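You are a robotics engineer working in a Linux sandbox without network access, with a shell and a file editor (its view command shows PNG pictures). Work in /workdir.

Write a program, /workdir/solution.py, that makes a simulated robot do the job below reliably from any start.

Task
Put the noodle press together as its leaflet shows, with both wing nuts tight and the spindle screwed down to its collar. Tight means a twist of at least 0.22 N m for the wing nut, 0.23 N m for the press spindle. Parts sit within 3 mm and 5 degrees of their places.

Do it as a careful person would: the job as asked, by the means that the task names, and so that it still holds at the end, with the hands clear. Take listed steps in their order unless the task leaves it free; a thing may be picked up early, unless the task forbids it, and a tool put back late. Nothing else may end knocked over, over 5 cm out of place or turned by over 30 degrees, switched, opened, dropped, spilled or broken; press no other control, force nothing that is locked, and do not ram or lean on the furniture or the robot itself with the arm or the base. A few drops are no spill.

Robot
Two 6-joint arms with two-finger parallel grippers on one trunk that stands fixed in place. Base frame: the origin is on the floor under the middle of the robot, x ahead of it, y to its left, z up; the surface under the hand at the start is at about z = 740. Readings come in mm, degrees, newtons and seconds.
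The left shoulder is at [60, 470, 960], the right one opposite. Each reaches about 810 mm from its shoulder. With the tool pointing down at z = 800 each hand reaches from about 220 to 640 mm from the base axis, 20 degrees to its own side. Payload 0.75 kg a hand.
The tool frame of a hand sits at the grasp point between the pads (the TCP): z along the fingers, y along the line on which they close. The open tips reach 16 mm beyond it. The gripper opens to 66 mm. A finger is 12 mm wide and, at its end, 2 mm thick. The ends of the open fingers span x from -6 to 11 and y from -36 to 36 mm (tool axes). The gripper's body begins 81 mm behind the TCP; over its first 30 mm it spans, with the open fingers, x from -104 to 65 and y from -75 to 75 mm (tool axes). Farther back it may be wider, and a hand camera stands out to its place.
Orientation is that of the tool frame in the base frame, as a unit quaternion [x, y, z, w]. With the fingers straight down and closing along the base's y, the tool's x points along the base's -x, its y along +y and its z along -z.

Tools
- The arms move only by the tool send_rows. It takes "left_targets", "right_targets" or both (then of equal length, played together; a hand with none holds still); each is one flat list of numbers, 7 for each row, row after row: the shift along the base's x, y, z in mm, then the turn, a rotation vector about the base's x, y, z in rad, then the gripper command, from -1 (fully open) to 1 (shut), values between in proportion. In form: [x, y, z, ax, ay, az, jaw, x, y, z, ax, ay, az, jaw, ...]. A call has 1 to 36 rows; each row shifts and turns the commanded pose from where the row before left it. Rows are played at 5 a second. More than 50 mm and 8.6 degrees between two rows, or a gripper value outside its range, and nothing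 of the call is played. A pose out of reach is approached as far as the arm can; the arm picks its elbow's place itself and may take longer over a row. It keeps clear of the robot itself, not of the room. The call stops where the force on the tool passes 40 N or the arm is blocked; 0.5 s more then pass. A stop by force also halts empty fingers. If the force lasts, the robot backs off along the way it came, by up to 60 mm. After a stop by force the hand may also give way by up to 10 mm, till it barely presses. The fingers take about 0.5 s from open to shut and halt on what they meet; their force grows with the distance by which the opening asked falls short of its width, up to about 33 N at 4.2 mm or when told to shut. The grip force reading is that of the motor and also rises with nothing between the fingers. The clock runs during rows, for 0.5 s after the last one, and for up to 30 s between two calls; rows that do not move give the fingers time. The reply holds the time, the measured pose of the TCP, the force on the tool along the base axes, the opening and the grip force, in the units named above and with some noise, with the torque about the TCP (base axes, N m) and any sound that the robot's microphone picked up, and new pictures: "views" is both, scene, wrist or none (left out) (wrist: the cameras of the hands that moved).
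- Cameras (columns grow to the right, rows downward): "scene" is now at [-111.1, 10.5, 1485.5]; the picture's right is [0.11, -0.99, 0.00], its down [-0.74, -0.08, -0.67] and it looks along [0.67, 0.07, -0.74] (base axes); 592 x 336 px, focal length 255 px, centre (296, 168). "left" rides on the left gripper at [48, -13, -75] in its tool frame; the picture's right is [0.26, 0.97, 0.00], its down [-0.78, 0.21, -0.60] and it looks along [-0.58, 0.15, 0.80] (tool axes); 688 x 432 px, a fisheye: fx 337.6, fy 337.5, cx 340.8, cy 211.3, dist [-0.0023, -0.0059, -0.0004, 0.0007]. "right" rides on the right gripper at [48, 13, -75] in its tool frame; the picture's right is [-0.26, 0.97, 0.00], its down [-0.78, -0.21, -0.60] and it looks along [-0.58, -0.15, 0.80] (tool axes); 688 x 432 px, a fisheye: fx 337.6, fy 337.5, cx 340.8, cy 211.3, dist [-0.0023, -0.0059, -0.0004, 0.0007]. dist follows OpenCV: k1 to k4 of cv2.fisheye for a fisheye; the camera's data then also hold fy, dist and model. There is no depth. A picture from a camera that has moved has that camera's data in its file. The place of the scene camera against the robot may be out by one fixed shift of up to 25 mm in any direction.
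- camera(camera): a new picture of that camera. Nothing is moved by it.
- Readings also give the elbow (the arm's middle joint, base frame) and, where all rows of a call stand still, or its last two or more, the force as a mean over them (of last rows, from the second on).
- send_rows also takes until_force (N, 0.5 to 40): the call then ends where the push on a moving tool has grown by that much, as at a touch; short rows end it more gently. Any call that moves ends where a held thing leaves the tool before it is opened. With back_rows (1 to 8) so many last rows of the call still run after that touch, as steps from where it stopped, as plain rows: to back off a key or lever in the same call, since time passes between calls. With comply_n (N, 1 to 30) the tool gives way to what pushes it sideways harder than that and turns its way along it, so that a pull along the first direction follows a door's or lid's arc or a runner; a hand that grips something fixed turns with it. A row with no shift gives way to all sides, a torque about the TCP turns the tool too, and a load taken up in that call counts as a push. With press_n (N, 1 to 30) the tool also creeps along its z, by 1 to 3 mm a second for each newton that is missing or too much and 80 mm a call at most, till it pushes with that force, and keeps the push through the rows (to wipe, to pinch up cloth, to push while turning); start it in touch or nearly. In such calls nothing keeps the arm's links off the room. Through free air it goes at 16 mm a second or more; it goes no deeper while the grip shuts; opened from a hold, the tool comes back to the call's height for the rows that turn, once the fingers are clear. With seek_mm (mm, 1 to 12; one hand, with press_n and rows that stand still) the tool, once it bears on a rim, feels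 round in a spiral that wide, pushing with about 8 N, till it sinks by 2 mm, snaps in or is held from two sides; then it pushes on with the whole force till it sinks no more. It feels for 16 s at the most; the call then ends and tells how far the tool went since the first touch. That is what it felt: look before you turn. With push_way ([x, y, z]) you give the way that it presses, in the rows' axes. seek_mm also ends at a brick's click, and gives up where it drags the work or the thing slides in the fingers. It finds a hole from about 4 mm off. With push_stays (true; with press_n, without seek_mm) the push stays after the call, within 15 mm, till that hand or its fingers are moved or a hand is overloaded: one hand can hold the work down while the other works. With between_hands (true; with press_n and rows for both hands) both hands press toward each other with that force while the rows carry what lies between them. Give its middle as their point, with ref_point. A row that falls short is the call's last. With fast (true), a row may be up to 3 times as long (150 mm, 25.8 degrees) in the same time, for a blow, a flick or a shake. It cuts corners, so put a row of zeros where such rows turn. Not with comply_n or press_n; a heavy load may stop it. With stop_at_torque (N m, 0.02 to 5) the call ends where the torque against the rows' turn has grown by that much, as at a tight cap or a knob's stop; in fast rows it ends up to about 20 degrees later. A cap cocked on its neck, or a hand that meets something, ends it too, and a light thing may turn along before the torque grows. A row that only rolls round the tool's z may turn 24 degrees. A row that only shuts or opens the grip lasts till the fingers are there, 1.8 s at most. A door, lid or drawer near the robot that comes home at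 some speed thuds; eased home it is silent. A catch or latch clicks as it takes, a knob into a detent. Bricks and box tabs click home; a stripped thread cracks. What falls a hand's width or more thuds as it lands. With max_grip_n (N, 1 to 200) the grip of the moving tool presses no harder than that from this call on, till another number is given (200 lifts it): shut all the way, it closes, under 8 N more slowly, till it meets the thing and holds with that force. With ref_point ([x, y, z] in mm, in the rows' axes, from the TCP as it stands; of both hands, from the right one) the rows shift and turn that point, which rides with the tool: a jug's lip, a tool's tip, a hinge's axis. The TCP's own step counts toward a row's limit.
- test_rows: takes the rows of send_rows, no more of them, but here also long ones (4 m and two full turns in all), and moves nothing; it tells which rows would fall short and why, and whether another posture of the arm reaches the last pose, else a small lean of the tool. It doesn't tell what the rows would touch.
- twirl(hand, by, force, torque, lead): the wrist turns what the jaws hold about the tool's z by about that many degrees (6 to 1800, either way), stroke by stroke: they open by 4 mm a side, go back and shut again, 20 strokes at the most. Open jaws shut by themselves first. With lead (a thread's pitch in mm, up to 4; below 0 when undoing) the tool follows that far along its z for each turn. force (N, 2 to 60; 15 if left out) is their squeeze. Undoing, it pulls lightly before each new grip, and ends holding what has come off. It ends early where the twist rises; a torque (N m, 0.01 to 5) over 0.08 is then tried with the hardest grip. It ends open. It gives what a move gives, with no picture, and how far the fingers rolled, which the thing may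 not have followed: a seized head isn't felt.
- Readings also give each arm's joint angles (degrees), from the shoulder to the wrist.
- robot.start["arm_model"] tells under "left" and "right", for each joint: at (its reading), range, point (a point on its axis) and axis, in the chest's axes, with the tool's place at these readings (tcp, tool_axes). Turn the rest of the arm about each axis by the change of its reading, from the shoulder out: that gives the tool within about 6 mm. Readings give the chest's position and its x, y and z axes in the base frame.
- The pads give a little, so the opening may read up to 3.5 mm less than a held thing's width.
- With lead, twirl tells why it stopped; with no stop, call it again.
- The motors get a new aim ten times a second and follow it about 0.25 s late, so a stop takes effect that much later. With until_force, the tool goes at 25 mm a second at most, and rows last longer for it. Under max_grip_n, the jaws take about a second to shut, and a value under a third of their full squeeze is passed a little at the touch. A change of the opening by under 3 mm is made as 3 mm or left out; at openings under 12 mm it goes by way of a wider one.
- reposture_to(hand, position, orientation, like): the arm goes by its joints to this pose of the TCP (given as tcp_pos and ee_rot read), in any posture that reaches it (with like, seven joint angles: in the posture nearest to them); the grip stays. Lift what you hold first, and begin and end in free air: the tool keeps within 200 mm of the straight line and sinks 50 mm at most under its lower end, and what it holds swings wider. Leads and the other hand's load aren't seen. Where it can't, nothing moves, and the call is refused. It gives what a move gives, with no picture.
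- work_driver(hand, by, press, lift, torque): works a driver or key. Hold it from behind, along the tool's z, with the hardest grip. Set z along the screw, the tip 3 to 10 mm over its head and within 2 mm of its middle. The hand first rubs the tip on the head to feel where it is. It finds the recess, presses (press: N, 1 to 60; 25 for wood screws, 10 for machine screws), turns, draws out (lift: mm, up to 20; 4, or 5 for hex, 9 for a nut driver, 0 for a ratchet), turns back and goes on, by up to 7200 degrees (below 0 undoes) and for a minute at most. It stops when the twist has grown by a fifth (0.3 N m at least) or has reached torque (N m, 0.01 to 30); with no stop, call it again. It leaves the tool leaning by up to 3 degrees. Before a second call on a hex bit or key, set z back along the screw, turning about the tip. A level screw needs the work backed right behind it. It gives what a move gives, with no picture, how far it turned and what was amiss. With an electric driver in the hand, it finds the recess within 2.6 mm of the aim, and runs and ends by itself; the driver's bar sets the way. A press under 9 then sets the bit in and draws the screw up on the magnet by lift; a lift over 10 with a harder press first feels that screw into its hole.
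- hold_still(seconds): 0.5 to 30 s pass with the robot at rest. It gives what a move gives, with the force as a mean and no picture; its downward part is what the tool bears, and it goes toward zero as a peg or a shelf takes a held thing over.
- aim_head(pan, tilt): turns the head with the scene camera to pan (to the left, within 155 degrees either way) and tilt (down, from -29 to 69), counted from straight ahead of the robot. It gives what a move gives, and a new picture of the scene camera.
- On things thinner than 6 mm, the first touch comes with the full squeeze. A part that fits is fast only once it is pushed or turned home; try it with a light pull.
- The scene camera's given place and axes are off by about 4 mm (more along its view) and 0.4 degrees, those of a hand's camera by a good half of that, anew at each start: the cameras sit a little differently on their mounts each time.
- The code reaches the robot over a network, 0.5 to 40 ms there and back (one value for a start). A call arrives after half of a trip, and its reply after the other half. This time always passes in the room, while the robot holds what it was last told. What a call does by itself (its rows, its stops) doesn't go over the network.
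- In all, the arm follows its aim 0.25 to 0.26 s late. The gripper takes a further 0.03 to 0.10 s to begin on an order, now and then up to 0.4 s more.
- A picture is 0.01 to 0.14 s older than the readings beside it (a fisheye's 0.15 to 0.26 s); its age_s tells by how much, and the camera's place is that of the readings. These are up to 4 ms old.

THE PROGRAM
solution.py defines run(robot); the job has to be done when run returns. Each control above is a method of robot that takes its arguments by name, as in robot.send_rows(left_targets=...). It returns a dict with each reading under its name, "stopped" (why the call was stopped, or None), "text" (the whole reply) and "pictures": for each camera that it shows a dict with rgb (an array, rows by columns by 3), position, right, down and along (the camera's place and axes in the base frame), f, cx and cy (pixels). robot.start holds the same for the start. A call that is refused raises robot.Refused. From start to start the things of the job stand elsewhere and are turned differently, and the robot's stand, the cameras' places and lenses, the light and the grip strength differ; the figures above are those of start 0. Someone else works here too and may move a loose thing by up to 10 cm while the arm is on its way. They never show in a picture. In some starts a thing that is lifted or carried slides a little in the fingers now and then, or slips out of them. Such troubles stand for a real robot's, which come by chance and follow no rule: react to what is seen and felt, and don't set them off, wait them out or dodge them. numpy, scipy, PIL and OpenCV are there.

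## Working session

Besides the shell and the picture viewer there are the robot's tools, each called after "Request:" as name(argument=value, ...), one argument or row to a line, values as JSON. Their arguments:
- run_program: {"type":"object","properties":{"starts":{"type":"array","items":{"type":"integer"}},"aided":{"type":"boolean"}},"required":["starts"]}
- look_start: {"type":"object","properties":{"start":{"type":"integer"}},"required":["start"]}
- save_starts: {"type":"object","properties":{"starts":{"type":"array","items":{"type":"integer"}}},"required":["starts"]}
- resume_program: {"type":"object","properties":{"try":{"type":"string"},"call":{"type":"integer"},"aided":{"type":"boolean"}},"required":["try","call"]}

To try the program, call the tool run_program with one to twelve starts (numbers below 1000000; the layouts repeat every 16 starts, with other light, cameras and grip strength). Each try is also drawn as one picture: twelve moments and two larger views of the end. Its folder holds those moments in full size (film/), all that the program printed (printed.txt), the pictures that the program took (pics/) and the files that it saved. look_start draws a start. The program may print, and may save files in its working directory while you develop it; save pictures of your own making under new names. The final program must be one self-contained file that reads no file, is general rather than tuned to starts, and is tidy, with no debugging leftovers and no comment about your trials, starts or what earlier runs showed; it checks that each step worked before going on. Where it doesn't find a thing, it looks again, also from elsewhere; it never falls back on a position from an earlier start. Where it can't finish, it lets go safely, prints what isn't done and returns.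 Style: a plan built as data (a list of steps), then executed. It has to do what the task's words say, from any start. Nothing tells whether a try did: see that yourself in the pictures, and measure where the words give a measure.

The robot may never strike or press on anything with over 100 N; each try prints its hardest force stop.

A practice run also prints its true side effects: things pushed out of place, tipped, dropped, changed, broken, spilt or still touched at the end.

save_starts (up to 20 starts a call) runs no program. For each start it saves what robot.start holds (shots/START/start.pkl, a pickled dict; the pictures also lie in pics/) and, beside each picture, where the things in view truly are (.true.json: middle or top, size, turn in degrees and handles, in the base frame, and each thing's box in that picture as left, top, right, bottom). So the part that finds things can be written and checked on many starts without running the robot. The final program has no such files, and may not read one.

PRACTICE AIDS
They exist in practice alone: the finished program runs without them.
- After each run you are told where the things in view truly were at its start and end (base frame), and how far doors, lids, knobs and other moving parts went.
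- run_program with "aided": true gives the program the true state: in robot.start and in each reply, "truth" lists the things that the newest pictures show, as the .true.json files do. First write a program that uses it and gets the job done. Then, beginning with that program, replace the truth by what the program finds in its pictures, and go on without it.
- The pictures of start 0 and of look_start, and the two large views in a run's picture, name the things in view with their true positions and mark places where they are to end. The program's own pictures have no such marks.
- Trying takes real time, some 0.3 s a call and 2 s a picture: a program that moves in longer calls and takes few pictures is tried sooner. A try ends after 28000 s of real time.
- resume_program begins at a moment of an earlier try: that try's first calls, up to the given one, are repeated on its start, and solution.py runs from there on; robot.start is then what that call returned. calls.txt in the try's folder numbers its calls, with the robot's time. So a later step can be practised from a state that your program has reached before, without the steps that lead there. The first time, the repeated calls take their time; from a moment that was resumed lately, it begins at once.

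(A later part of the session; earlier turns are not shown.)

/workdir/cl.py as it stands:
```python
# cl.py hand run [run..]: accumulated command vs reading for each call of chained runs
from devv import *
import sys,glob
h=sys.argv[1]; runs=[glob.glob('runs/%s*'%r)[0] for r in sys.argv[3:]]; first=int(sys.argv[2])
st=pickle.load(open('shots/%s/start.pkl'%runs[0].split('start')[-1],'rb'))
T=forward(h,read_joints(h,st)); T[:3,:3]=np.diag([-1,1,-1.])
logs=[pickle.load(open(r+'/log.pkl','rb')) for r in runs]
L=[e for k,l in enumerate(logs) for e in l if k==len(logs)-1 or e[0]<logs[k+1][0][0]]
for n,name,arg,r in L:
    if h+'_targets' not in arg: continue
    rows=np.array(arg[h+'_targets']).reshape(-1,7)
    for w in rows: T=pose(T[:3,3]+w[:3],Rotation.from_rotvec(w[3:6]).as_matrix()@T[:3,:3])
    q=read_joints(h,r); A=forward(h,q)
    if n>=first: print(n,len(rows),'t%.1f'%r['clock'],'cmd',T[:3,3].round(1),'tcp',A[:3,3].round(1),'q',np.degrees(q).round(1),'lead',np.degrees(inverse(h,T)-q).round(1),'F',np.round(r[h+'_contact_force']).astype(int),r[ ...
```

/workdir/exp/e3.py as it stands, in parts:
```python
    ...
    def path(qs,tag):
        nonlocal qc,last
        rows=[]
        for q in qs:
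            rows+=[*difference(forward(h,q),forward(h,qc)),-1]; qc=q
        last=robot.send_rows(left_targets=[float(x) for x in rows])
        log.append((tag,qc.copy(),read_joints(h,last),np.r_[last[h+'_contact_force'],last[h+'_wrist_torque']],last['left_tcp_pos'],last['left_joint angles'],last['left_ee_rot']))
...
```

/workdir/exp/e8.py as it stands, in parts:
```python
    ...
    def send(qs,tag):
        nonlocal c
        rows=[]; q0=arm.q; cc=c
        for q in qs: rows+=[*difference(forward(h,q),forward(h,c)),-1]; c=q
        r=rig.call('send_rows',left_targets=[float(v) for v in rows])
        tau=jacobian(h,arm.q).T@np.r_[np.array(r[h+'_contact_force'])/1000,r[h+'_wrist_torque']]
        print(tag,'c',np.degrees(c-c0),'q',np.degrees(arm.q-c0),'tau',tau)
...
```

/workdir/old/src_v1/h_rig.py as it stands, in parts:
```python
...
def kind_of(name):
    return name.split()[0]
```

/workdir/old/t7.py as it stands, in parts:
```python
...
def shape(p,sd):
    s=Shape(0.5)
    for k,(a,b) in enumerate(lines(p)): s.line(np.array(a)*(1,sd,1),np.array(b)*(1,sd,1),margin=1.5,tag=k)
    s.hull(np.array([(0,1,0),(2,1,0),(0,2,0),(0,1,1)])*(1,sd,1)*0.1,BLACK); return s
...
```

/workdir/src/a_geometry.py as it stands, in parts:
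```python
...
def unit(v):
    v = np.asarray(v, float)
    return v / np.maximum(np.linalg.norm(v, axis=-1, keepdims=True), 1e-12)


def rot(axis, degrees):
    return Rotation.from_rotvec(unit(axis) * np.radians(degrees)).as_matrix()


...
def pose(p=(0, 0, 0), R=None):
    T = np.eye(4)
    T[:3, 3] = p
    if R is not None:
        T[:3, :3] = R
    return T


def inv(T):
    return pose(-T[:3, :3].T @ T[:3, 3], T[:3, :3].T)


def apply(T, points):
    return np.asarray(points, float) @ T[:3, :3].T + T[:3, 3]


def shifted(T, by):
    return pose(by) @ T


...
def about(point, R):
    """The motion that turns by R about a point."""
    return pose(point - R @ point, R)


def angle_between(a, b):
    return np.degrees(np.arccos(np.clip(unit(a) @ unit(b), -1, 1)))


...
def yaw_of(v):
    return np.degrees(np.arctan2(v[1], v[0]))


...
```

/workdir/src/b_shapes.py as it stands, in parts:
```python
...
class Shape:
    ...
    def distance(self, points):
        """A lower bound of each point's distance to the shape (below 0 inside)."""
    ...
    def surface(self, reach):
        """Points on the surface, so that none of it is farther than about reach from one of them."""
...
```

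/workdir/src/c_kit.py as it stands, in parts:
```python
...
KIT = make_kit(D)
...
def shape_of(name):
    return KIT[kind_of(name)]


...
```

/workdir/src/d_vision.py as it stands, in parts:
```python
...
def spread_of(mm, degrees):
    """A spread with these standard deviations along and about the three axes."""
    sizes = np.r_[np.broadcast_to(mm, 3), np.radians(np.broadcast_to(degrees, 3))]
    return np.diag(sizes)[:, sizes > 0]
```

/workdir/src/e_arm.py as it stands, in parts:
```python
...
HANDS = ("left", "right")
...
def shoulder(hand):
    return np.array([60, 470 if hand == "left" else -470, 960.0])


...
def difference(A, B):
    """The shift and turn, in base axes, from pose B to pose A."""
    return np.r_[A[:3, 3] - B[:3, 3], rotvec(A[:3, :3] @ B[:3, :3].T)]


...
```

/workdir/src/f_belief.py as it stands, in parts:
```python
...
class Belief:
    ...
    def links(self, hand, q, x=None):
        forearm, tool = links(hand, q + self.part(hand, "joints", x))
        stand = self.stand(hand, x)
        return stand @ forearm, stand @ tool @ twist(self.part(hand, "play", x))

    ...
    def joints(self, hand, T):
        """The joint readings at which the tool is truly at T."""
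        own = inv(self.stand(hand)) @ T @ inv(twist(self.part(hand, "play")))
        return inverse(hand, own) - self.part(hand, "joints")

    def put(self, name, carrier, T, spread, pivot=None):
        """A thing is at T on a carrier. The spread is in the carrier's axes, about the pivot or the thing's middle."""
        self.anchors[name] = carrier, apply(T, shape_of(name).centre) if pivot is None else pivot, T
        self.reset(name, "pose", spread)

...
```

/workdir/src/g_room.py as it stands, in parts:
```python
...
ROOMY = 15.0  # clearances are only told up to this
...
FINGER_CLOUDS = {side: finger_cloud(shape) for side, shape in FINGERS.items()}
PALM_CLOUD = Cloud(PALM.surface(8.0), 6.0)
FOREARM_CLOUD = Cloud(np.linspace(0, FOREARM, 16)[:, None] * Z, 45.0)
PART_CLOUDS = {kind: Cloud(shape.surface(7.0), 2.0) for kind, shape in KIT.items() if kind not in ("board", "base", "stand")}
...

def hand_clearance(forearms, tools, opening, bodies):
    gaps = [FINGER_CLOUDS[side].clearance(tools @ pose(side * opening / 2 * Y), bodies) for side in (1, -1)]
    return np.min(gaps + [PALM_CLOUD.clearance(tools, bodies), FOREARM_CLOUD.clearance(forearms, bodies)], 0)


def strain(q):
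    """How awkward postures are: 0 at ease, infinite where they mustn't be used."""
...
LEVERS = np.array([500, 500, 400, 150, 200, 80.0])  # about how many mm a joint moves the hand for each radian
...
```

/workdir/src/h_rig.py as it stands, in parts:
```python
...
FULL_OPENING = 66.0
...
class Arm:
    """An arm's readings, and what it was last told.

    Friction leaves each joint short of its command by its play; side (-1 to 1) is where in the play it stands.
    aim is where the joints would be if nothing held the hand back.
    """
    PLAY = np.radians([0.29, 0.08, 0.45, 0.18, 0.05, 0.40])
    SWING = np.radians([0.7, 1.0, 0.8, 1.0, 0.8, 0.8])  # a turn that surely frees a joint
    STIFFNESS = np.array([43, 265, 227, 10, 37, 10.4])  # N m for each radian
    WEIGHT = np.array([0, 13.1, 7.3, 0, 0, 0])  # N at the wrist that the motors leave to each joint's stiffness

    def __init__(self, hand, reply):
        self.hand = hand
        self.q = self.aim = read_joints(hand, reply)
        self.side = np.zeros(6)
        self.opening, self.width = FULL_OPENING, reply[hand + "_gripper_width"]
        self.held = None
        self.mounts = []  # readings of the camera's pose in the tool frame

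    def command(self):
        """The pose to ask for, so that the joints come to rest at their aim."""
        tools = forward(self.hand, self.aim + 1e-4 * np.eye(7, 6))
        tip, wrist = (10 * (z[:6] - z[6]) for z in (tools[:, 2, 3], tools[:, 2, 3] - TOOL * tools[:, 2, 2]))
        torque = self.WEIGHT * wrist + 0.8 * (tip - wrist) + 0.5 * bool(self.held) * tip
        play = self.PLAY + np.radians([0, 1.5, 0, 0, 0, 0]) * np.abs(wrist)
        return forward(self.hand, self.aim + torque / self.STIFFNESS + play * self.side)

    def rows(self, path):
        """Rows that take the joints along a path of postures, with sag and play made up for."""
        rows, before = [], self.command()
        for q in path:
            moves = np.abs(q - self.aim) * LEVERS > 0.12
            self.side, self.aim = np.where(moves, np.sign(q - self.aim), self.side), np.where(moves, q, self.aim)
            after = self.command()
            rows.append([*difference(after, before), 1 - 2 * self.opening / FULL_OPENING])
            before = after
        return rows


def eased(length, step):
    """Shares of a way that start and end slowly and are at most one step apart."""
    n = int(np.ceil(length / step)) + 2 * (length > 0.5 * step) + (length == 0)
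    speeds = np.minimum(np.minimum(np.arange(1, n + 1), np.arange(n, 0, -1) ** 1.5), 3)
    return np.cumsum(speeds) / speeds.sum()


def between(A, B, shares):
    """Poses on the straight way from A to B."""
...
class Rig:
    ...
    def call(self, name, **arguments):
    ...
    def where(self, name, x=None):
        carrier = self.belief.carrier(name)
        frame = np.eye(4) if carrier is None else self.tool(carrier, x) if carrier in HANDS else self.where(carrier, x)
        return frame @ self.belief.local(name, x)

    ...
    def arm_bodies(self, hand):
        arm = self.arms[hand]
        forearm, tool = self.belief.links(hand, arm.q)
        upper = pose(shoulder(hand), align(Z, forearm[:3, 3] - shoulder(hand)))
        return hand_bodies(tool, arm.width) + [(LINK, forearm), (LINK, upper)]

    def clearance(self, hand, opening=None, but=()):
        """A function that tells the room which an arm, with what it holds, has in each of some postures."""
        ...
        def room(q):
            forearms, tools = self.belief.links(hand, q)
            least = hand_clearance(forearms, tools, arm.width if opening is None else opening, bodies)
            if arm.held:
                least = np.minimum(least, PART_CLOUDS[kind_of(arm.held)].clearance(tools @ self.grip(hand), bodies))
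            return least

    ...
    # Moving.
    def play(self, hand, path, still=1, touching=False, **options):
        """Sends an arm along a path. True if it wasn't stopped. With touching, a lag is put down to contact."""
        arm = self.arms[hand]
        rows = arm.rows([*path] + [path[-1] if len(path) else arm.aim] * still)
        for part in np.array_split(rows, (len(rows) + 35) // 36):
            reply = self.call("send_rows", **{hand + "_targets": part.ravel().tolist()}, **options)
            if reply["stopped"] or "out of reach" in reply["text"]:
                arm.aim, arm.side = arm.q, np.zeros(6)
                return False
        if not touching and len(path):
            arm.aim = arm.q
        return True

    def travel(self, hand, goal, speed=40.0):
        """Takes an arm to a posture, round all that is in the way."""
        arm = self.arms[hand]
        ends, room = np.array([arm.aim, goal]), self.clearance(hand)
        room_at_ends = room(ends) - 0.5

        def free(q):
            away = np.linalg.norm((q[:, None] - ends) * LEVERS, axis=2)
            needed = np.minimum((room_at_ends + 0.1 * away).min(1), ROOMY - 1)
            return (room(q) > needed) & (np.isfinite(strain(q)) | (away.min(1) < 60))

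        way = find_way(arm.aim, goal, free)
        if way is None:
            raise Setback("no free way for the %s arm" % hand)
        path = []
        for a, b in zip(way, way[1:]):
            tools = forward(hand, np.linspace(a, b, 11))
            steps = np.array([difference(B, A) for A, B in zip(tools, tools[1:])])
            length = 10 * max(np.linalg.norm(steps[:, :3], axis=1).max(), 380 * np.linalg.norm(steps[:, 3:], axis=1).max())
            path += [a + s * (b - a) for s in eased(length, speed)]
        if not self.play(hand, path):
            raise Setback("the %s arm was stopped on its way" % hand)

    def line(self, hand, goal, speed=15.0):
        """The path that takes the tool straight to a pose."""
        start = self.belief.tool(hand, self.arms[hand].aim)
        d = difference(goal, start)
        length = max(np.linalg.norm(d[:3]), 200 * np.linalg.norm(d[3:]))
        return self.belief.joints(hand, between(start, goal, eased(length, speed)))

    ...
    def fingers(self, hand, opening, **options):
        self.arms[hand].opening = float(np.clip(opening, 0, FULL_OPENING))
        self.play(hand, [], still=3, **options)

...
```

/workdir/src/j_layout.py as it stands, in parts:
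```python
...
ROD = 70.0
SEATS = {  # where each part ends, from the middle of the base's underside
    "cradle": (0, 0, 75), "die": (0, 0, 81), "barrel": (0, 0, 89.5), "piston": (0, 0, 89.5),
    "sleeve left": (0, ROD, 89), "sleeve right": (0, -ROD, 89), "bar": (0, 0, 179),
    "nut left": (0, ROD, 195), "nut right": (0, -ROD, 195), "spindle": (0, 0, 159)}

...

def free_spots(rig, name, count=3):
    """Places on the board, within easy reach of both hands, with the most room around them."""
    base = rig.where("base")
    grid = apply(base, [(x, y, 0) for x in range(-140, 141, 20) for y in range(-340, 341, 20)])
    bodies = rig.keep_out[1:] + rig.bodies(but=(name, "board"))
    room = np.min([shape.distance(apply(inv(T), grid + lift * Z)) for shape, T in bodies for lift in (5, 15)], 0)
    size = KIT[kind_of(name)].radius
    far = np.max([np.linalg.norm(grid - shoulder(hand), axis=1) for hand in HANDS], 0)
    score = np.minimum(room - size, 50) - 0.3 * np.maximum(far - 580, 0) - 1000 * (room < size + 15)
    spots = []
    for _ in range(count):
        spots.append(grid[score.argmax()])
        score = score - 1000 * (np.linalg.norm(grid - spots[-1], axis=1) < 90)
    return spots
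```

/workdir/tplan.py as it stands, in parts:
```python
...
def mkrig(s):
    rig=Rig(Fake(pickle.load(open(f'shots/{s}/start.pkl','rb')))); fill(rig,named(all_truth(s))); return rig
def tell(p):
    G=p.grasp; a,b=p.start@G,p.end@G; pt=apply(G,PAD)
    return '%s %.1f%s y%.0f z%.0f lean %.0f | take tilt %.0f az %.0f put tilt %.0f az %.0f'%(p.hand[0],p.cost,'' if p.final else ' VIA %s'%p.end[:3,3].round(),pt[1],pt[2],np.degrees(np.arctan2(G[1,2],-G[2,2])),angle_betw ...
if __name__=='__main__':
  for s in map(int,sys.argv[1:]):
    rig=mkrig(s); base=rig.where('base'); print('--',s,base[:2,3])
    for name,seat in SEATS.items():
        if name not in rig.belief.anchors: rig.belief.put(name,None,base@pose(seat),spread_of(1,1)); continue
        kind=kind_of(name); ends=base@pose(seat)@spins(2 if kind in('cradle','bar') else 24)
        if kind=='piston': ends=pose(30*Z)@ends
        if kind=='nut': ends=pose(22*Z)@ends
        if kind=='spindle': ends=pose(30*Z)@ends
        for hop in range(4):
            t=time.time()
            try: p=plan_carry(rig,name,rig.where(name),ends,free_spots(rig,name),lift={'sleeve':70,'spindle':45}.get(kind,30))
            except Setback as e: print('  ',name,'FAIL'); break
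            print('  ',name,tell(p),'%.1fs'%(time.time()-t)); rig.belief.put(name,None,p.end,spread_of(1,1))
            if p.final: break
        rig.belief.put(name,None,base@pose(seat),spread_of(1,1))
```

```bash
cd /workdir
python3 - <<'E'
s=open('src/h_rig.py').read()
a=s.index('    Friction leaves each joint'); b=s.index('    PLAY = np.radians([0.29')
s=s[:a]+'''    aim is where the joints would be if nothing held the hand back. They sag under the arm's weight, and friction
    leaves each of them short by its play; side (-1 to 1) is where in the play it stands. bias is what else is amiss.
    """
'''+s[b:]
s=s.replace('''        self.side = np.zeros(6)
        self.opening''','''        self.side, self.bias = np.zeros(6), np.zeros(6)
        self.opening''').replace('''        self.mounts = []  # readings of the camera's pose in the tool frame
''','''        self.mounts = []  # readings of the camera's pose in the tool frame
        self.asked = self.command()
''')
s=s.replace("self.aim + torque / self.STIFFNESS","self.aim + self.bias + torque / self.STIFFNESS")
a=s.index('    def rows(self'); b=s.index('def eased')
s=s[:a]+'''    def rows(self, path):
        """Rows that take the joints along a path of postures."""
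        rows = []
        for q in path:
            moves = np.abs(q - self.aim) * LEVERS > 0.12
            self.side, self.aim = np.where(moves, np.sign(q - self.aim), self.side), np.where(moves, q, self.aim)
            before, self.asked = self.asked, self.command()
            rows.append([*difference(self.asked, before), 1 - 2 * self.opening / FULL_OPENING])
        return rows

    def learn(self):
        """Puts what the joints fell short by, in free air, down to bias."""
        self.bias, self.aim = self.bias + self.aim - self.q, self.q

    def relax(self):
        """From the next row on, the arm stays where it is and pushes nowhere."""
        self.aim, self.side = self.q, np.zeros(6)


'''+s[b:]
a=s.index('    def play(self'); b=s.index('    def travel(')
s=s[:a]+'''    def send(self, hand, rows, **options):
        """True if the rows were played to their end."""
        arm = self.arms[hand]
        for part in np.array_split(rows, (len(rows) + 35) // 36):
            reply = self.call("send_rows", **{hand + "_targets": part.ravel().tolist()}, **options)
            if reply["stopped"] or "out of reach" in reply["text"] or "press_n" in options:
                arm.relax()
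                arm.asked = arm.command()
                return False
        return True

    def play(self, hand, path, still=1, touching=False, **options):
        """Sends an arm along a path. True if it wasn't stopped. With touching, a lag is put down to contact."""
        arm = self.arms[hand]
        done = self.send(hand, arm.rows([*path] + [path[-1] if len(path) else arm.aim] * still), **options)
        if done and not touching and len(path):
            arm.learn()
        return done

'''+s[b:]
s=s.replace('''        self.arms[hand].opening = float(np.clip(opening, 0, FULL_OPENING))
        self.play(hand, [], still=3, **options)''','''        arm = self.arms[hand]
        arm.relax()
        rows = arm.rows([arm.aim])
        arm.opening = float(np.clip(opening, 0, FULL_OPENING))
        self.send(hand, rows + arm.rows([arm.aim] * 2), **options)''')
open('src/h_rig.py','w').write(s)

s=open('src/g_room.py').read()
s=s.replace('''    gaps = [FINGER_CLOUDS[side].clearance(tools @ pose(side * opening / 2 * Y), bodies) for side in (1, -1)]
''','''    apart = np.zeros_like(tools)
    apart[:, :3, 3] = tools[:, :3, 1] * np.reshape(opening, (-1, 1)) / 2
    gaps = [FINGER_CLOUDS[side].clearance(tools + side * apart, bodies) for side in (1, -1)]
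''')
open('src/g_room.py','w').write(s)
E
cat > src/i_grasps.py <<'E'


# -------------------------------------------------------------------- grasps
PAD = np.array([3.5, 0, 8.0])  # the middle of a finger's end, in the tool frame
GRASP = np.dtype([("tool", float, (4, 4)), ("cost", float), ("width", float), ("opening", float), ("fits", bool)])
STOP_OVER = 2.5  # the cost of setting a part down on the way


def spins(count):
    return np.array([pose(R=rot(Z, 360 * k / count)) for k in range(count)])


def pinches(points, width, opening, leans, closing=X, approach=-Z, fits=True):
    """Grasps in a part's frame: the pads at one of the (x, y, z, cost) points, the tool leaning about the closing line."""
    leans = sorted({sign * lean for lean in leans for sign in (1, -1)})
    upright = np.c_[np.cross(closing, approach), closing, approach]
    return np.array([(pose(point[:3], rot(closing, lean) @ upright) @ pose(-PAD), point[3] + 0.3 * (lean / 60) ** 2, width, opening, fits)
                     for point in points for lean in leans], GRASP)


def lying(radius, middle):
    return pose(radius * Z, rot(X, 90)) @ pose(-middle * Z)


class Handling:
    """How a kind of part is held and fitted.

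    turns: how often it is alike in a full turn; length: given if its two ends are alike; rests: how it can lie, besides upright;
    entry: how far over its seat it begins to go in; falls: the least and the most that it may be let go over its seat.
    """

    def __init__(self, kind, grasps, turns, entry, falls=(0, 0), length=0, rests=()):
        grasps = np.concatenate(grasps)
        self.grasps = grasps[PALM_CLOUD.clearance(grasps["tool"], [(KIT[kind], np.eye(4))]) > 0]
        self.turns, self.entry, self.falls = turns, entry, falls
        self.likes = spins(turns)
        if length:
            self.likes = np.vstack([self.likes, self.likes @ about(length / 2 * Z, rot(X, 180))])
        self.rests = [np.eye(4), *rests]


HANDLING = {kind: Handling(kind, *how) for kind, how in {
    "cradle": ([pinches([(x, 0, 9.5, 0) for x in (-27.6, 27.6)], 6.7, 26, range(0, 51, 5))], 2, 135, (0, 75)),
    "die": ([pinches([(0, 0, 19, 0)], 58, 66, range(0, 71, 10))], 24, 8),
    "barrel": ([pinches([(0, 0, 63, 0), (0, 0, 50, 0.1)], 48.8, 66, range(0, 91, 10))], 24, 15.5, (0, 0), 75, [lying(24.4, 37.5)]),
    "piston": ([pinches([(0, 0, 52, 0)], 41, 58, range(0, 91, 10))], 24, 75, (36, 42), 0, [lying(20.5, 29)]),
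    "sleeve": ([pinches([(0, 0, 76, 0), (0, 0, 60, 0.2)], 21.4, 38, range(0, 91, 10))], 24, 121, (0, 30), 90, [lying(10.7, 45)]),
    "bar": ([pinches([(0, y, 12, (y / 50) ** 2) for y in range(-45, 46, 15)], 32, 50, range(0, 56, 5))], 2, 31),
    "nut": ([pinches([(0, y, 16, 0.2 * abs(y)) for y in (-3, 0, 3)], 40, 56, range(0, 151, 5))]
            + [pinches([(0, 4, 6, 0.5)], 12, 42, range(0, 56, 5), closing, -Y, False) for closing in (Z, -Z)],
            2, 8, (0, 2), 0, [lying(9, 11)]),
    "spindle": ([pinches([(0, y, 73, abs(y) / 50) for y in (-15, 0, 15)], 16, 34, range(0, 56, 5))], 2, 30, (0, 0)),
}.items()}


def ease(rig, hand, parts, grasps, rises, bodies, slack=np.inf):
    """What it costs to hold parts at these poses by these grasps, at each of some rises and those before it.

    The result is rises x parts x grasps. The fingers are open by the slack, or as for taking the part.
    """
    tools = (parts[:, None] @ grasps["tool"]).reshape(-1, 4, 4)
    opening = np.tile(np.minimum(grasps["opening"], grasps["width"] + slack), len(parts))
    cost, room = np.where(tools[:, 2, 2] < -0.1, 0.0, np.inf), np.full(len(tools), ROOMY)
    first, costs = None, []
    for rise in rises:
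        q = rig.belief.joints(hand, pose(rise * Z) @ tools)
        first = q if first is None else first
        cost = np.maximum(cost, strain(q) + np.where(np.abs(q - first).max(1) < 1.2, 0, np.inf))
        ok = np.flatnonzero(np.isfinite(cost) & (room > 0))
        if len(ok):
            room[ok] = np.minimum(room[ok], hand_clearance(*rig.belief.links(hand, q[ok]), opening[ok], bodies))
        costs.append(np.where(room > 0, cost + 0.6 * np.exp(-np.maximum(room, 0) / 3), np.inf))
    return np.reshape(costs, (len(rises), len(parts), len(grasps)))


class Carry:
    """A way to move a part: with this hand, taking it as if it stood at start, by this grasp, to end.

    fall is how far over its seat it is let go, or None if end is only a stop-over.
    """

    def __init__(self, cost, name, hand, start, grasp, end, fall=None):
        self.cost, self.name, self.hand, self.start, self.grasp, self.end, self.fall = cost, name, hand, start, grasp, end, fall


def lift_for(rig, name):
    """How far a part has to be lifted straight up to be free."""
    cloud, bodies = PART_CLOUDS[kind_of(name)], rig.bodies(but=[name])
    rises = np.arange(25, 170, 5.0)
    room = cloud.clearance(np.array([shifted(rig.where(name), rise * Z) for rise in rises]), bodies)
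    return rises[np.argmax(room > 10)]


def plan_carry(rig, name, seat, spots):
    """The best way to bring a part to its seat or, failing that, to a spot from which it can be brought there."""
    how, bodies = HANDLING[kind_of(name)], rig.keep_out + rig.bodies(but=[name])
    grasps, starts, ends = how.grasps, rig.where(name) @ how.likes, seat @ spins(how.turns)
    rises = np.linspace(lift_for(rig, name), 0, 4)
    taking = {hand: ease(rig, hand, starts, grasps, rises, bodies)[-1] + grasps["cost"] for hand in HANDS}
    falls = np.unique(np.linspace(*how.falls, 6))[::-1]
    rises = np.r_[np.arange(how.entry + 20, falls[0] + 5, -25), falls]
    putting = {hand: ease(rig, hand, ends, grasps, rises, bodies, 10)[-len(falls):] + (falls - falls[-1])[:, None, None] / 50
               + np.where(grasps["fits"], 0, np.inf) for hand in HANDS}
    plans = []
    for hand in HANDS:
        cost = taking[hand].min(0) + putting[hand]
        f, e, k = np.unravel_index(cost.argmin(), cost.shape)
        plans.append(Carry(cost[f, e, k], name, hand, starts[taking[hand][:, k].argmin()], grasps[k], ends[e], falls[f]))
    for spot in spots:
        if min(plan.cost for plan in plans) < STOP_OVER + 0.7:
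            break
        for rest in how.rests:
            rests = pose(spot) @ spins(24) @ rest
            rests = rests[has_room(rig, name, rests)]
            if not len(rests):
                continue
            alike = (rests[:, None] @ how.likes).reshape(-1, 4, 4)
            same, which = np.unique(alike.round(2).reshape(len(alike), -1) + 0.0, axis=0, return_index=True, return_inverse=True)[1:]
            there = {hand: ease(rig, hand, alike[same], grasps, (30, 0), bodies)[-1][which.ravel()]
                     .reshape(len(rests), len(how.likes), -1) for hand in HANDS}
            onward = np.min([(there[hand] + putting[hand].min((0, 1)) + grasps["cost"]).min((1, 2)) for hand in HANDS], 0)
            onward = np.minimum(onward, 4 * STOP_OVER + np.min([there[hand].min((1, 2)) for hand in HANDS], 0))
            for hand in HANDS:
                cost = there[hand] + taking[hand].min(0) + onward[:, None, None] + STOP_OVER
                r, s, k = np.unravel_index(cost.argmin(), cost.shape)
                plans.append(Carry(cost[r, s, k], name, hand, starts[taking[hand][:, k].argmin()], grasps[k], rests[r] @ how.likes[s]))
    return min(plans, key=lambda plan: plan.cost)


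def has_room(rig, name, poses):
    """Whether a part at these poses lies wholly on the board, clear of all else."""
    corners = (inv(rig.where("board")) @ poses)[:, :2] @ np.c_[shape_of(name).corners, np.ones(len(shape_of(name).corners))].T
    on_board = np.all(np.abs(corners).max(2) < KIT["board"].corners.max(0)[:2] - 6, 1)
    return on_board & (PART_CLOUDS[kind_of(name)].clearance(poses, rig.keep_out[1:] + rig.bodies(but=(name, "board"))) > 8)


def free_spots(rig, name, count=4):
    """Places on the board for a stop-over, within easy reach of both hands and with room around them."""
    board = rig.where("board")
    grid = apply(board, [(x, y, 0) for x in range(-135, 136, 15) for y in range(-340, 341, 20)])
    grid = grid[np.any([has_room(rig, name, np.array([pose(p) @ spin for p in grid])) for spin in spins(4)[:2]], 0)]
    bodies = rig.keep_out[1:] + rig.bodies(but=(name, "board"))
    room = np.min([shape.distance(apply(inv(T), grid + lift * Z)) for shape, T in bodies for lift in (5, 15)], 0)
    far = np.max([np.linalg.norm(grid - shoulder(hand), axis=1) for hand in HANDS], 0)
    score = np.minimum(room, 70) - 0.3 * np.maximum(far - 580, 0)
    for _ in range(count if len(grid) else 0):
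        spot = grid[score.argmax()]
        score = score - 1000 * (np.linalg.norm(grid - spot, axis=1) < 80)
        yield spot
E
python3 - <<'E'
s=open('/workdir/src/j_layout.py').read()
s=s[:s.index('\n\ndef free_spots')]
s=s.replace('"nut left": (0, ROD, 195), "nut right": (0, -ROD, 195), "spindle": (0, 0, 159)}','"nut left": (0, ROD, 202), "nut right": (0, -ROD, 202), "spindle": (0, 0, 165)}')
open('/workdir/src/j_layout.py','w').write(s)
s=open('/workdir/tplan.py').read()
s=s[:s.index('def tell')]+'''def tell(p):
    G=p.grasp['tool']; a,b=p.start@G,p.end@G; pt=apply(G,PAD)
    return '%s %.1f%s pt%s w%.0f take %.0f/%.0f put %.0f/%.0f'%(p.hand[0],p.cost,' fall%.0f'%p.fall if p.fall is not None else ' VIA%s'%p.end[:3,3].round().astype(int),pt.round().astype(int),p.grasp['width'],angle_between(a[:3,2],-Z),yaw_of(-a[:3,2]),angle_between(b[:3,2],-Z),yaw_of(-b[:3,2]))
EXTRA={0:None}
if __name__=='__main__':
  only=sys.argv[1].split(',')
  for s in map(int,sys.argv[2:]) if len(sys.argv)>2 else range(16):
    rig=mkrig(s); base=rig.where('base'); out='%d %s'%(s,base[:2,3].astype(int))
    for name,seat in SEATS.items():
        if name in rig.belief.anchors and (kind_of(name) in only or only==['all']):
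          for hop in range(4):
            t=time.time(); p=plan_carry(rig,name,base@pose(seat),free_spots(rig,name))
            out+=' | %s %s'%(name if hop==0 else '>',tell(p))+(' %.0fs'%(time.time()-t) if time.time()-t>3 else '')
            if not np.isfinite(p.cost): break
            rig.belief.put(name,None,p.end,spread_of(1,1))
            if p.fall is not None: break
        rig.belief.put(name,None,base@pose(seat),spread_of(1,1))
    print(out)
'''
open('/workdir/tplan.py','w').write(s)
E
python3 tplan.py cradle; python3 tplan.py nut
```

```text
0 [457  40] | cradle l 14.2 VIA[337  80 752] pt[28  0 10] w7 take 0/-180 put 0/-180 | > l 14.2 VIA[337  80 752] pt[-28   0  10] w7 take 0/-180 put 0/-180 | > l 14.2 VIA[337  80 752] pt[-28   0  10] w7 take 0/-180 put 0/-180 | > l 14.2 VIA[337  80 752] pt[-28   0  10] w7 take 0/-180 put 0/-180
1 [357  90] | cradle l 1.6 fall30 pt[28  0 10] w7 take 0/-180 put 0/-180
2 [457  40] | cradle l 14.2 VIA[337  80 752] pt[28  0 10] w7 take 0/-180 put 0/-180 | > l 14.2 VIA[337  80 752] pt[-28   0  10] w7 take 0/-180 put 0/-180 | > l 14.2 VIA[337  80 752] pt[-28   0  10] w7 take 0/-180 put 0/-180 | > l 14.2 VIA[337  80 752] pt[-28   0  10] w7 take 0/-180 put 0/-180
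3 [407 -10] | cradle l 14.2 VIA[287  70 752] pt[28  0 10] w7 take 0/-180 put 0/-180 | > l 14.2 VIA[287  70 752] pt[-28   0  10] w7 take 0/-180 put 0/-180 | > l 14.2 VIA[287  70 752] pt[-28   0  10] w7 take 0/-180 put 0/-180 | > l 14.2 VIA[287  70 752] pt[-28   0  10] w7 take 0/-180 put 0/-180
4 [407  40] | cradle l 1.8 fall30 pt[-28   0  10] w7 take 0/-180 put 0/-180
5 [ 407 -110] | cradle l 5.0 VIA[287 -10 752] pt[-28   0  10] w7 take 0/-180 put 0/-180 | > r 1.4 fall30 pt[28  0 10] w7 take 0/-180 put 0/-180
6 [507 -60] | cradle l 14.2 VIA[387 160 752] pt[-28   0  10] w7 take 0/-180 put 0/-180 | > l 14.2 VIA[387 160 752] pt[-28   0  10] w7 take 0/-180 put 0/-180 | > l 14.2 VIA[387 160 752] pt[-28   0  10] w7 take 0/-180 put 0/-180 | > l 14.2 VIA[387 160 752] pt[-28   0  10] w7 take 0/-180 put 0/-180
7 [507 -10] | cradle l 14.2 VIA[387  70 752] pt[28  0 10] w7 take 0/-180 put 0/-180 | > l 14.2 VIA[387  70 752] pt[28  0 10] w7 take 0/-180 put 0/-180 | > l 14.2 VIA[387  70 752] pt[28  0 10] w7 take 0/-180 put 0/-180 | > l 14.2 VIA[387  70 752] pt[28  0 10] w7 take 0/-180 put 0/-180
8 [ 407 -110] | cradle l 5.1 VIA[287  30 752] pt[-28   0  10] w7 take 0/-180 put 0/-180 | > r 1.4 fall30 pt[28  0 10] w7 take 0/-180 put 0/-180
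9 [457 -60] | cradle l 14.2 VIA[337 180 752] pt[-28   0  10] w7 take 0/-180 put 0/-180 | > l 14.2 VIA[337 180 752] pt[-28   0  10] w7 take 0/-180 put 0/-180 | > l 14.2 VIA[337 180 752] pt[-28   0  10] w7 take 0/-180 put 0/-180 | > l 14.2 VIA[337 180 752] pt[-28   0  10] w7 take 0/-180 put 0/-180
10 [507 -60] | cradle l 14.2 VIA[387 160 752] pt[-28   0  10] w7 take 0/-180 put 0/-180 | > l 14.2 VIA[387 160 752] pt[-28   0  10] w7 take 0/-180 put 0/-180 | > l 14.2 VIA[387 160 752] pt[-28   0  10] w7 take 0/-180 put 0/-180 | > l 14.2 VIA[387 160 752] pt[-28   0  10] w7 take 0/-180 put 0/-180
11 [457  90] | cradle l 1.5 fall30 pt[-28   0  10] w7 take 0/-180 put 0/-180
12 [407 -10] | cradle l 14.2 VIA[287 130 752] pt[28  0 10] w7 take 0/-180 put 0/-180 | > l 14.2 VIA[287 130 752] pt[-28   0  10] w7 take 0/-180 put 0/-180 | > l 14.2 VIA[287 130 752] pt[-28   0  10] w7 take 0/-180 put 0/-180 | > l 14.2 VIA[287 130 752] pt[-28   0  10] w7 take 0/-180 put 0/-180
13 [507  90] | cradle l 14.2 VIA[387 150 752] pt[-28   0  10] w7 take 0/-180 put 0/-180 | > l 14.2 VIA[387 150 752] pt[-28   0  10] w7 take 0/-180 put 0/-180 | > l 14.2 VIA[387 150 752] pt[-28   0  10] w7 take 0/-180 put 0/-180 | > l 14.2 VIA[387 150 752] pt[-28   0  10] w7 take 0/-180 put 0/-180
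14 [507 -10] | cradle l 14.2 VIA[402 150 752] pt[-28   0  10] w7 take 0/-180 put 0/-180 | > l 14.2 VIA[402 150 752] pt[-28   0  10] w7 take 0/-180 put 0/-180 | > l 14.2 VIA[402 150 752] pt[-28   0  10] w7 take 0/-180 put 0/-180 | > l 14.2 VIA[402 150 752] pt[-28   0  10] w7 take 0/-180 put 0/-180
15 [407  40] | cradle l 1.7 fall30 pt[-28   0  10] w7 take 0/-180 put 0/-180
0 [457  40] | nut left r 1.6 fall2 pt[ 0  3 16] w40 take 30/10 put 60/-90
1 [357  90] | nut left l 1.6 fall0 pt[ 0 -3 16] w40 take 10/0 put 80/90 | nut right r 4.4 VIA[246 -60 761] pt[0 4 6] w12 take 0/-149 put 0/120 6s | > r 1.0 fall0 pt[ 0 -3 16] w40 take 55/-60 put 35/-90
2 [457  40] | nut left l inf fall2 pt[ 0 -3 16] w40 take 60/19 put 150/90 6s | nut right r 1.5 fall0 pt[ 0 -3 16] w40 take 25/-6 put 65/-90
3 [407 -10] | nut left l inf fall2 pt[ 0 -3 16] w40 take 26/-19 put 150/90 6s | nut right r 1.0 fall0 pt[ 0 -3 16] w40 take 55/152 put 35/-90
4 [407  40] | nut left r 4.4 VIA[272 -31 761] pt[0 4 6] w12 take 0/105 put 0/-90 5s | > l 1.0 fall0 pt[ 0 -3 16] w40 take 55/90 put 35/90 | nut right r 4.4 VIA[269  -9 761] pt[0 4 6] w12 take 5/59 put 5/-165 5s | > r 1.0 fall0 pt[ 0 -3 16] w40 take 55/-75 put 35/-90
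5 [ 407 -110] | nut left r 4.5 VIA[269 -21 761] pt[0 4 6] w12 take 5/0 put 5/165 5s | > l 1.0 fall0 pt[ 0 -3 16] w40 take 55/75 put 35/90 | nut right r 1.1 fall0 pt[ 0 -3 16] w40 take 45/103 put 45/-90
6 [507 -60] | nut left r 4.9 VIA[383   0 761] pt[0 4 6] w12 take 30/172 put 30/-90 4s | > l 1.2 fall0 pt[ 0 -3 16] w40 take 45/180 put 45/90
7 [507 -10] | nut left l inf fall2 pt[ 0 -3 16] w40 take 60/175 put 150/90 4s | nut right r 1.5 fall0 pt[ 0 -3 16] w40 take 10/-65 put 80/-90
8 [ 407 -110] | nut left r 4.4 VIA[269 -21 761] pt[0 4 6] w12 take 0/38 put 0/-105 5s | > l 1.0 fall0 pt[ 0 -3 16] w40 take 55/75 put 35/90 | nut right r 1.6 fall0 pt[ 0  3 16] w40 take 40/-145 put 50/-90
9 [457 -60] | nut left r 1.2 fall0 pt[ 0 -3 16] w40 take 55/-97 put 35/-90 | nut right r 1.2 fall0 pt[ 0  3 16] w40 take 35/-5 put 55/-90
10 [507 -60] | nut left r 1.4 fall0 pt[ 0  3 16] w40 take 40/-166 put 50/-90 | nut right r 1.2 fall0 pt[ 0  3 16] w40 take 40/31 put 50/-90
11 [457  90] | nut left l inf fall2 pt[ 0 -3 16] w40 take 71/150 put 150/90 5s | nut right r 4.9 VIA[423 -87 761] pt[0 4 6] w12 take 35/176 put 35/-75 6s | > r 1.0 fall0 pt[ 0 -3 16] w40 take 55/-165 put 35/-90
12 [407 -10] | nut left r 4.8 VIA[269 -79 761] pt[0 4 6] w12 take 15/116 put 15/-165 6s | > r 1.0 fall0 pt[ 0 -3 16] w40 take 55/-75 put 35/-90 | nut right r 1.3 fall0 pt[ 0 -3 16] w40 take 25/104 put 65/-90
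13 [507  90] | nut left r 3.9 VIA[372 -10 752] pt[ 0 -3 16] w40 take 50/-145 put 40/-75 4s | > l 0.1 fall0 pt[ 0  0 16] w40 take 15/105 put 15/90
14 [507 -10] | nut left r 1.6 fall2 pt[ 0  3 16] w40 take 30/-176 put 60/-90 | nut right r 4.7 VIA[372 -79 761] pt[0 4 6] w12 take 15/104 put 15/0 5s | > r 1.0 fall0 pt[ 0 -3 16] w40 take 55/-90 put 35/-90
15 [407  40] | nut left l 1.5 fall0 pt[ 0 -3 16] w40 take 10/11 put 80/90 | nut right l inf fall2 pt[ 0 -3 16] w40 take 64/153 put 150/90 6s
```

```bash
cd /workdir && python3 - <<'E'
s=open('src/g_room.py').read()
s=s.replace("PALM.surface(8.0), 6.0)","PALM.surface(6.0), 2.0)")
s=s.replace('''def hand_clearance(forearms, tools, opening, bodies):
''','''def hand_clearance(forearms, tools, opening, bodies):
    """The room that the fingers have, and the room that the rest of the arm has."""
''').replace("return np.min(gaps + [PALM_CLOUD.clearance(tools, bodies), FOREARM_CLOUD.clearance(forearms, bodies)], 0)","return np.array([np.minimum(*gaps), np.minimum(PALM_CLOUD.clearance(tools, bodies), FOREARM_CLOUD.clearance(forearms, bodies))])")
open('src/g_room.py','w').write(s)
s=open('src/h_rig.py').read()
s=s.replace("arm.width if opening is None else opening, bodies)","arm.width if opening is None else opening, bodies).min(0)")
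open('src/h_rig.py','w').write(s)
s=open('src/i_grasps.py').read()
s=s.replace("np.full(len(tools), ROOMY)","np.full((2, len(tools)), ROOMY)").replace("& (room > 0))","& (room.min(0) > 0))").replace("room[ok] = np.minimum(room[ok],","room[:, ok] = np.minimum(room[:, ok],")
s=s.replace("np.where(room > 0, cost + 0.6 * np.exp(-np.maximum(room, 0) / 3), np.inf)","np.where(room.min(0) > 0, cost + 0.8 * np.exp(-np.maximum(room, 0) / [[2], [6]]).sum(0), np.inf)")
s=s.replace("np.eye(4))]) > 0]","np.eye(4))]) > 4]")
s=s.replace("""closing, -Y, False) for closing in (Z, -Z)],""","""closing, -Y, False) for closing in (Z, -Z)]
            + [pinches([(-5.5 * side, 2, 10.9, 0.9)], 36.3, 54, range(0, 61, 5), flip * unit((29 * side, 0, -21.8)), -Y, False)
               for side in (1, -1) for flip in (1, -1)],""")
s=s.replace("2, 135, (0, 75))","2, 135, (0, 100))")
s=s.replace("""    how, bodies = HANDLING[kind_of(name)], rig.keep_out + rig.bodies(but=[name])
    grasps, starts, ends = how.grasps, rig.where(name) @ how.likes, seat @ spins(how.turns)
""","""    how, bodies = HANDLING[kind_of(name)], rig.keep_out + rig.bodies(but=[name])
    grasps, starts, ends = how.grasps, rig.where(name) @ how.likes, seat @ spins(2 if kind_of(name) in ("cradle", "bar") else 24)
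""")
s=s.replace("np.linspace(*how.falls, 6))[::-1]","np.linspace(*how.falls, 1 + int(np.ceil(np.ptp(how.falls) / 10))))[::-1]")
s=s.replace("        if min(plan.cost for plan in plans) < STOP_OVER + 0.7:","        if min(plan.cost for plan in plans) < STOP_OVER + 1 or min(taking[hand].min() for hand in HANDS) == np.inf:")
s=s.replace("""    how, bodies = HANDLING""","""    how, bodies = HANDLING""")
open('src/i_grasps.py','w').write(s)
E
python3 tplan.py cradle | cut -c1-200; python3 tplan.py nut 2 3 7 11 15 4
```

```text
0 [457  40] | cradle l 15.0 VIA[337  80 752] pt[28  0 10] w7 take 0/-180 put 0/-180 | > l 15.0 VIA[337 180 752] pt[-28   0  10] w7 take 0/-180 put 0/-180 | > l 15.0 VIA[337 180 752] pt[-28   0  10] w7
1 [357  90] | cradle l 1.9 fall30 pt[28  0 10] w7 take 0/-180 put 0/-180
2 [457  40] | cradle l 15.0 VIA[337  80 752] pt[28  0 10] w7 take 0/-180 put 0/-180 | > l 15.0 VIA[337 180 752] pt[-28   0  10] w7 take 0/-180 put 0/-180 | > l 15.0 VIA[337 180 752] pt[-28   0  10] w7
3 [407 -10] | cradle l 15.0 VIA[287 150 752] pt[28  0 10] w7 take 0/-180 put 0/-180 | > l 15.0 VIA[287 150 752] pt[28  0 10] w7 take 0/-180 put 0/-180 | > l 15.0 VIA[287 150 752] pt[28  0 10] w7 take 
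4 [407  40] | cradle l 2.1 fall30 pt[-28   0  10] w7 take 0/-180 put 0/-180
5 [ 407 -110] | cradle l 5.9 VIA[287 -10 752] pt[-28   0  10] w7 take 0/-180 put 0/-180 | > r 1.7 fall30 pt[-28   0  10] w7 take 0/-180 put 0/-180
6 [507 -60] | cradle l 15.0 VIA[387 160 752] pt[-28   0  10] w7 take 0/-180 put 0/-180 | > l 15.0 VIA[387 160 752] pt[-28   0  10] w7 take 0/-180 put 0/-180 | > l 15.0 VIA[387 160 752] pt[-28   0  10]
7 [507 -10] | cradle l 15.0 VIA[387  70 752] pt[28  0 10] w7 take 0/-180 put 0/-180 | > l 15.0 VIA[387  70 752] pt[28  0 10] w7 take 0/-180 put 0/-180 | > l 15.0 VIA[387  70 752] pt[28  0 10] w7 take 
8 [ 407 -110] | cradle l 6.0 VIA[287  30 752] pt[28  0 10] w7 take 0/-180 put 0/-180 | > r 1.9 fall30 pt[28  0 10] w7 take 0/-180 put 0/-180
9 [457 -60] | cradle l 15.0 VIA[337 180 752] pt[-28   0  10] w7 take 0/-180 put 0/-180 | > l 15.0 VIA[337 180 752] pt[-28   0  10] w7 take 0/-180 put 0/-180 | > l 15.0 VIA[337 180 752] pt[-28   0  10]
10 [507 -60] | cradle l 15.0 VIA[387 160 752] pt[-28   0  10] w7 take 0/-180 put 0/-180 | > l 15.0 VIA[387 160 752] pt[-28   0  10] w7 take 0/-180 put 0/-180 | > l 15.0 VIA[387 160 752] pt[-28   0  10
11 [457  90] | cradle l 1.8 fall30 pt[-28   0  10] w7 take 0/-180 put 0/-180
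12 [407 -10] | cradle l 15.0 VIA[287 130 752] pt[28  0 10] w7 take 0/-180 put 0/-180 | > l 15.0 VIA[287 130 752] pt[-28   0  10] w7 take 0/-180 put 0/-180 | > l 15.0 VIA[287 130 752] pt[-28   0  10] w
13 [507  90] | cradle l 15.0 VIA[387  70 752] pt[28  0 10] w7 take 0/-180 put 0/-180 | > l 15.0 VIA[387  70 752] pt[28  0 10] w7 take 0/-180 put 0/-180 | > l 15.0 VIA[387  70 752] pt[28  0 10] w7 take
14 [507 -10] | cradle l 15.0 VIA[387 230 752] pt[-28   0  10] w7 take 0/-180 put 0/-180 | > l 15.0 VIA[387 230 752] pt[-28   0  10] w7 take 0/-180 put 0/-180 | > l 15.0 VIA[387 230 752] pt[-28   0  10
15 [407  40] | cradle l 2.0 fall30 pt[-28   0  10] w7 take 0/-180 put 0/-180
2 [457  40] | nut left l inf fall2 pt[ 0 -3 16] w40 take 60/19 put 150/90 | nut right r 1.8 fall0 pt[ 0 -3 16] w40 take 10/-6 put 80/-150
3 [407 -10] | nut left l inf fall2 pt[ 0 -3 16] w40 take 26/-19 put 150/90 | nut right r 1.2 fall0 pt[ 0 -3 16] w40 take 50/152 put 40/-90
7 [507 -10] | nut left r 7.5 VIA[369 -79 761] pt[-6  2 11] w36 take 40/-148 put 40/142 8s | > r 1.3 fall0 pt[ 0 -3 16] w40 take 45/-75 put 45/-150 | nut right r 1.7 fall0 pt[ 0 -3 16] w40 take 10/-65 put 80/-120
11 [457  90] | nut left l inf fall2 pt[ 0 -3 16] w40 take 71/150 put 150/90 | nut right r 5.2 VIA[423 -90 761] pt[0 4 6] w12 take 35/176 put 35/-90 8s | > r 1.2 fall0 pt[ 0 -3 16] w40 take 50/180 put 40/-90
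15 [407  40] | nut left l 1.7 fall0 pt[ 0 -3 16] w40 take 10/11 put 80/150 | nut right l inf fall2 pt[ 0 -3 16] w40 take 64/153 put 150/90
4 [407  40] | nut left r 1.6 fall0 pt[ 0  3 16] w40 take 25/-75 put 65/-150 | nut right r 4.7 VIA[269 -89 761] pt[0 4 6] w12 take 0/-31 put 0/105 10s | > r 1.2 fall0 pt[ 0 -3 16] w40 take 50/-75 put 40/-90
```

```bash
cd /workdir && sed -i 's/pinches(\[(x, 0, 9.5, 0) for x in (-27.6, 27.6)\]/pinches([(x, 0, z, 0.1 * (z - 10)) for x in (-27.6, 27.6) for z in (10.5, 12.5)]/' src/i_grasps.py && python3 tplan.py cradle | cut -c1-200; python3 tplan.py die,barrel,piston,bar  | cut -c1-260;
```

```text
0 [457  40] | cradle l 1.3 fall0 pt[28  0 12] w7 take 10/-107 put 10/90
1 [357  90] | cradle l 1.1 fall0 pt[28  0 12] w7 take 10/-90 put 10/90
2 [457  40] | cradle l 1.3 fall0 pt[28  0 12] w7 take 10/-90 put 10/90
3 [407 -10] | cradle l 1.4 fall20 pt[28  0 12] w7 take 15/-110 put 15/90
4 [407  40] | cradle l 1.1 fall0 pt[28  0 12] w7 take 10/-109 put 10/90
5 [ 407 -110] | cradle r 2.6 fall20 pt[28  0 12] w7 take 20/-90 put 20/-90
6 [507 -60] | cradle l 3.8 fall100 pt[28  0 12] w7 take 45/90 put 45/90
7 [507 -10] | cradle l 2.8 fall100 pt[28  0 12] w7 take 40/90 put 40/90
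8 [ 407 -110] | cradle r 2.6 fall20 pt[28  0 12] w7 take 20/-90 put 20/-90
9 [457 -60] | cradle l 2.8 fall100 pt[28  0 12] w7 take 40/90 put 40/90
10 [507 -60] | cradle l 3.8 fall100 pt[28  0 12] w7 take 45/89 put 45/90
11 [457  90] | cradle l 1.0 fall0 pt[28  0 12] w7 take 10/-85 put 10/90
12 [407 -10] | cradle l 1.4 fall20 pt[28  0 12] w7 take 15/-90 put 15/90
13 [507  90] | cradle l 1.4 fall0 pt[28  0 12] w7 take 10/-90 put 10/90
14 [507 -10] | cradle l 2.8 fall100 pt[28  0 12] w7 take 40/95 put 40/90
15 [407  40] | cradle l 1.0 fall0 pt[28  0 12] w7 take 10/-99 put 10/90
0 [457  40] | die l 0.8 fall0 pt[ 0  0 19] w58 take 10/156 put 10/120 | barrel l 0.2 fall0 pt[ 0  0 63] w49 take 20/-106 put 20/90 | piston l 0.3 fall42 pt[ 0  0 52] w41 take 20/-85 put 20/105 | bar l 0.6 fall0 pt[ 0  0 12] w32 take 25/90 put 25/90
1 [357  90] | die l 0.5 fall0 pt[ 0  0 19] w58 take 0/-180 put 0/-180 | barrel l 0.4 fall0 pt[ 0  0 63] w49 take 40/-96 put 50/180 | piston l 0.3 fall36 pt[ 0  0 52] w41 take 0/-180 put 0/-180 | bar l 0.4 fall0 pt[ 0  0 12] w32 take 0/-180 put 0/-180
2 [457  40] | die l 1.0 fall0 pt[ 0  0 19] w58 take 10/129 put 10/120 | barrel l 0.2 fall0 pt[ 0  0 63] w49 take 20/-165 put 20/90 | piston l 0.3 fall42 pt[ 0  0 52] w41 take 20/-150 put 20/105 | bar l 0.6 fall0 pt[ 0  0 12] w32 take 25/90 put 25/90
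3 [407 -10] | die r 0.8 fall0 pt[ 0  0 19] w58 take 10/16 put 10/-120 | barrel l 0.2 fall0 pt[ 0  0 63] w49 take 20/-105 put 20/90 | piston l 0.3 fall42 pt[ 0  0 52] w41 take 20/-152 put 20/135 | bar l 0.6 fall0 pt[ 0  0 12] w32 take 25/86 put 25/90
4 [407  40] | die l 0.5 fall0 pt[ 0  0 19] w58 take 0/-180 put 0/-180 | barrel l 0.1 fall0 pt[ 0  0 63] w49 take 10/-147 put 10/60 | piston l 0.3 fall42 pt[ 0  0 52] w41 take 10/-153 put 10/165 | bar l 0.4 fall0 pt[ 0  0 12] w32 take 10/-22 put 10/90
5 [ 407 -110] | die l 1.5 fall0 pt[ 0  0 19] w58 take 60/120 put 60/165 | barrel l 0.6 fall0 pt[ 0  0 63] w49 take 60/179 put 60/165 | piston l 0.5 fall42 pt[ 0  0 52] w41 take 40/-110 put 40/105 | bar l 0.7 fall0 pt[ 0  0 12] w32 take 45/85 put 45/90
6 [507 -60] | die l 3.7 VIA[387   0 752] pt[ 0  0 19] w58 take 20/176 put 20/150 | > r 0.9 fall0 pt[ 0  0 19] w58 take 50/-165 put 50/180 | barrel l 0.5 fall0 pt[ 0  0 63] w49 take 60/125 put 60/165 | piston l 0.6 fall36 pt[ 0  0 52] w41 take 60/120 put 60/165
7 [507 -10] | die l 2.1 fall0 pt[ 0  0 19] w58 take 50/167 put 50/180 | barrel l 0.4 fall0 pt[ 0  0 63] w49 take 50/117 put 50/180 | piston l 0.4 fall42 pt[ 0  0 52] w41 take 40/93 put 40/165 | bar l 0.7 fall0 pt[ 0 15 12] w32 take 50/82 put 50/90
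8 [ 407 -110] | die l 3.7 VIA[287 -50 752] pt[ 0  0 19] w58 take 20/155 put 20/90 | > r 0.5 fall0 pt[ 0  0 19] w58 take 0/-180 put 0/-180 | barrel l 0.6 fall0 pt[ 0  0 63] w49 take 60/174 put 60/165 | piston l 0.5 fall42 pt[ 0  0 52] w41 take 40/-165 put 40/10
9 [457 -60] | die r 1.1 fall0 pt[ 0  0 19] w58 take 10/-151 put 10/-120 | barrel l 0.6 fall0 pt[ 0  0 63] w49 take 60/105 put 60/165 | piston l 0.4 fall42 pt[ 0  0 52] w41 take 40/69 put 40/105 | bar l 0.7 fall0 pt[ 0  0 12] w32 take 45/90 put 45/90
10 [507 -60] | die l inf fall0 pt[ 0  0 19] w58 take 70/152 put 70/90 | barrel l 0.6 fall0 pt[ 0  0 63] w49 take 60/120 put 60/165 | piston l 0.6 fall36 pt[ 0  0 52] w41 take 60/100 put 60/165 | bar l 1.1 fall0 pt[ 0 30 12] w32 take 55/90 put 55/90
11 [457  90] | die l 0.5 fall0 pt[ 0  0 19] w58 take 0/-180 put 0/-180 | barrel l 0.1 fall0 pt[ 0  0 63] w49 take 10/-132 put 10/60 | piston l 0.4 fall42 pt[ 0  0 52] w41 take 51/94 put 40/165 | bar l 0.4 fall0 pt[ 0  0 12] w32 take 10/-90 put 10/90
12 [407 -10] | die l 1.0 fall0 pt[ 0  0 19] w58 take 30/175 put 30/180 | barrel l 0.2 fall0 pt[ 0  0 63] w49 take 20/8 put 20/90 | piston l 0.5 fall42 pt[ 0  0 52] w41 take 40/-94 put 50/165 | bar l 0.8 fall0 pt[  0 -15  12] w32 take 15/179 put 15/90
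13 [507  90] | die l 1.0 fall0 pt[ 0  0 19] w58 take 30/139 put 30/180 | barrel l 0.2 fall0 pt[ 0  0 63] w49 take 20/104 put 20/90 | piston l 0.3 fall42 pt[ 0  0 52] w41 take 20/-42 put 20/105 | bar l 0.6 fall0 pt[ 0  0 12] w32 take 25/90 put 25/90
14 [507 -10] | die l 0.8 fall0 pt[ 0  0 19] w58 take 46/93 put 70/165 | barrel l 0.4 fall0 pt[ 0  0 63] w49 take 50/121 put 50/180 | piston l 0.4 fall42 pt[ 0  0 52] w41 take 40/-153 put 40/165 | bar l 1.1 fall0 pt[ 0  0 12] w32 take 45/81 put 45/90
15 [407  40] | die l 0.5 fall0 pt[ 0  0 19] w58 take 0/-180 put 0/-180 | barrel l 0.1 fall0 pt[ 0  0 63] w49 take 10/-135 put 10/60 | piston l 0.3 fall42 pt[ 0  0 52] w41 take 10/135 put 10/165 | bar l 0.4 fall0 pt[ 0  0 12] w32 take 10/-90 put 10/90
```

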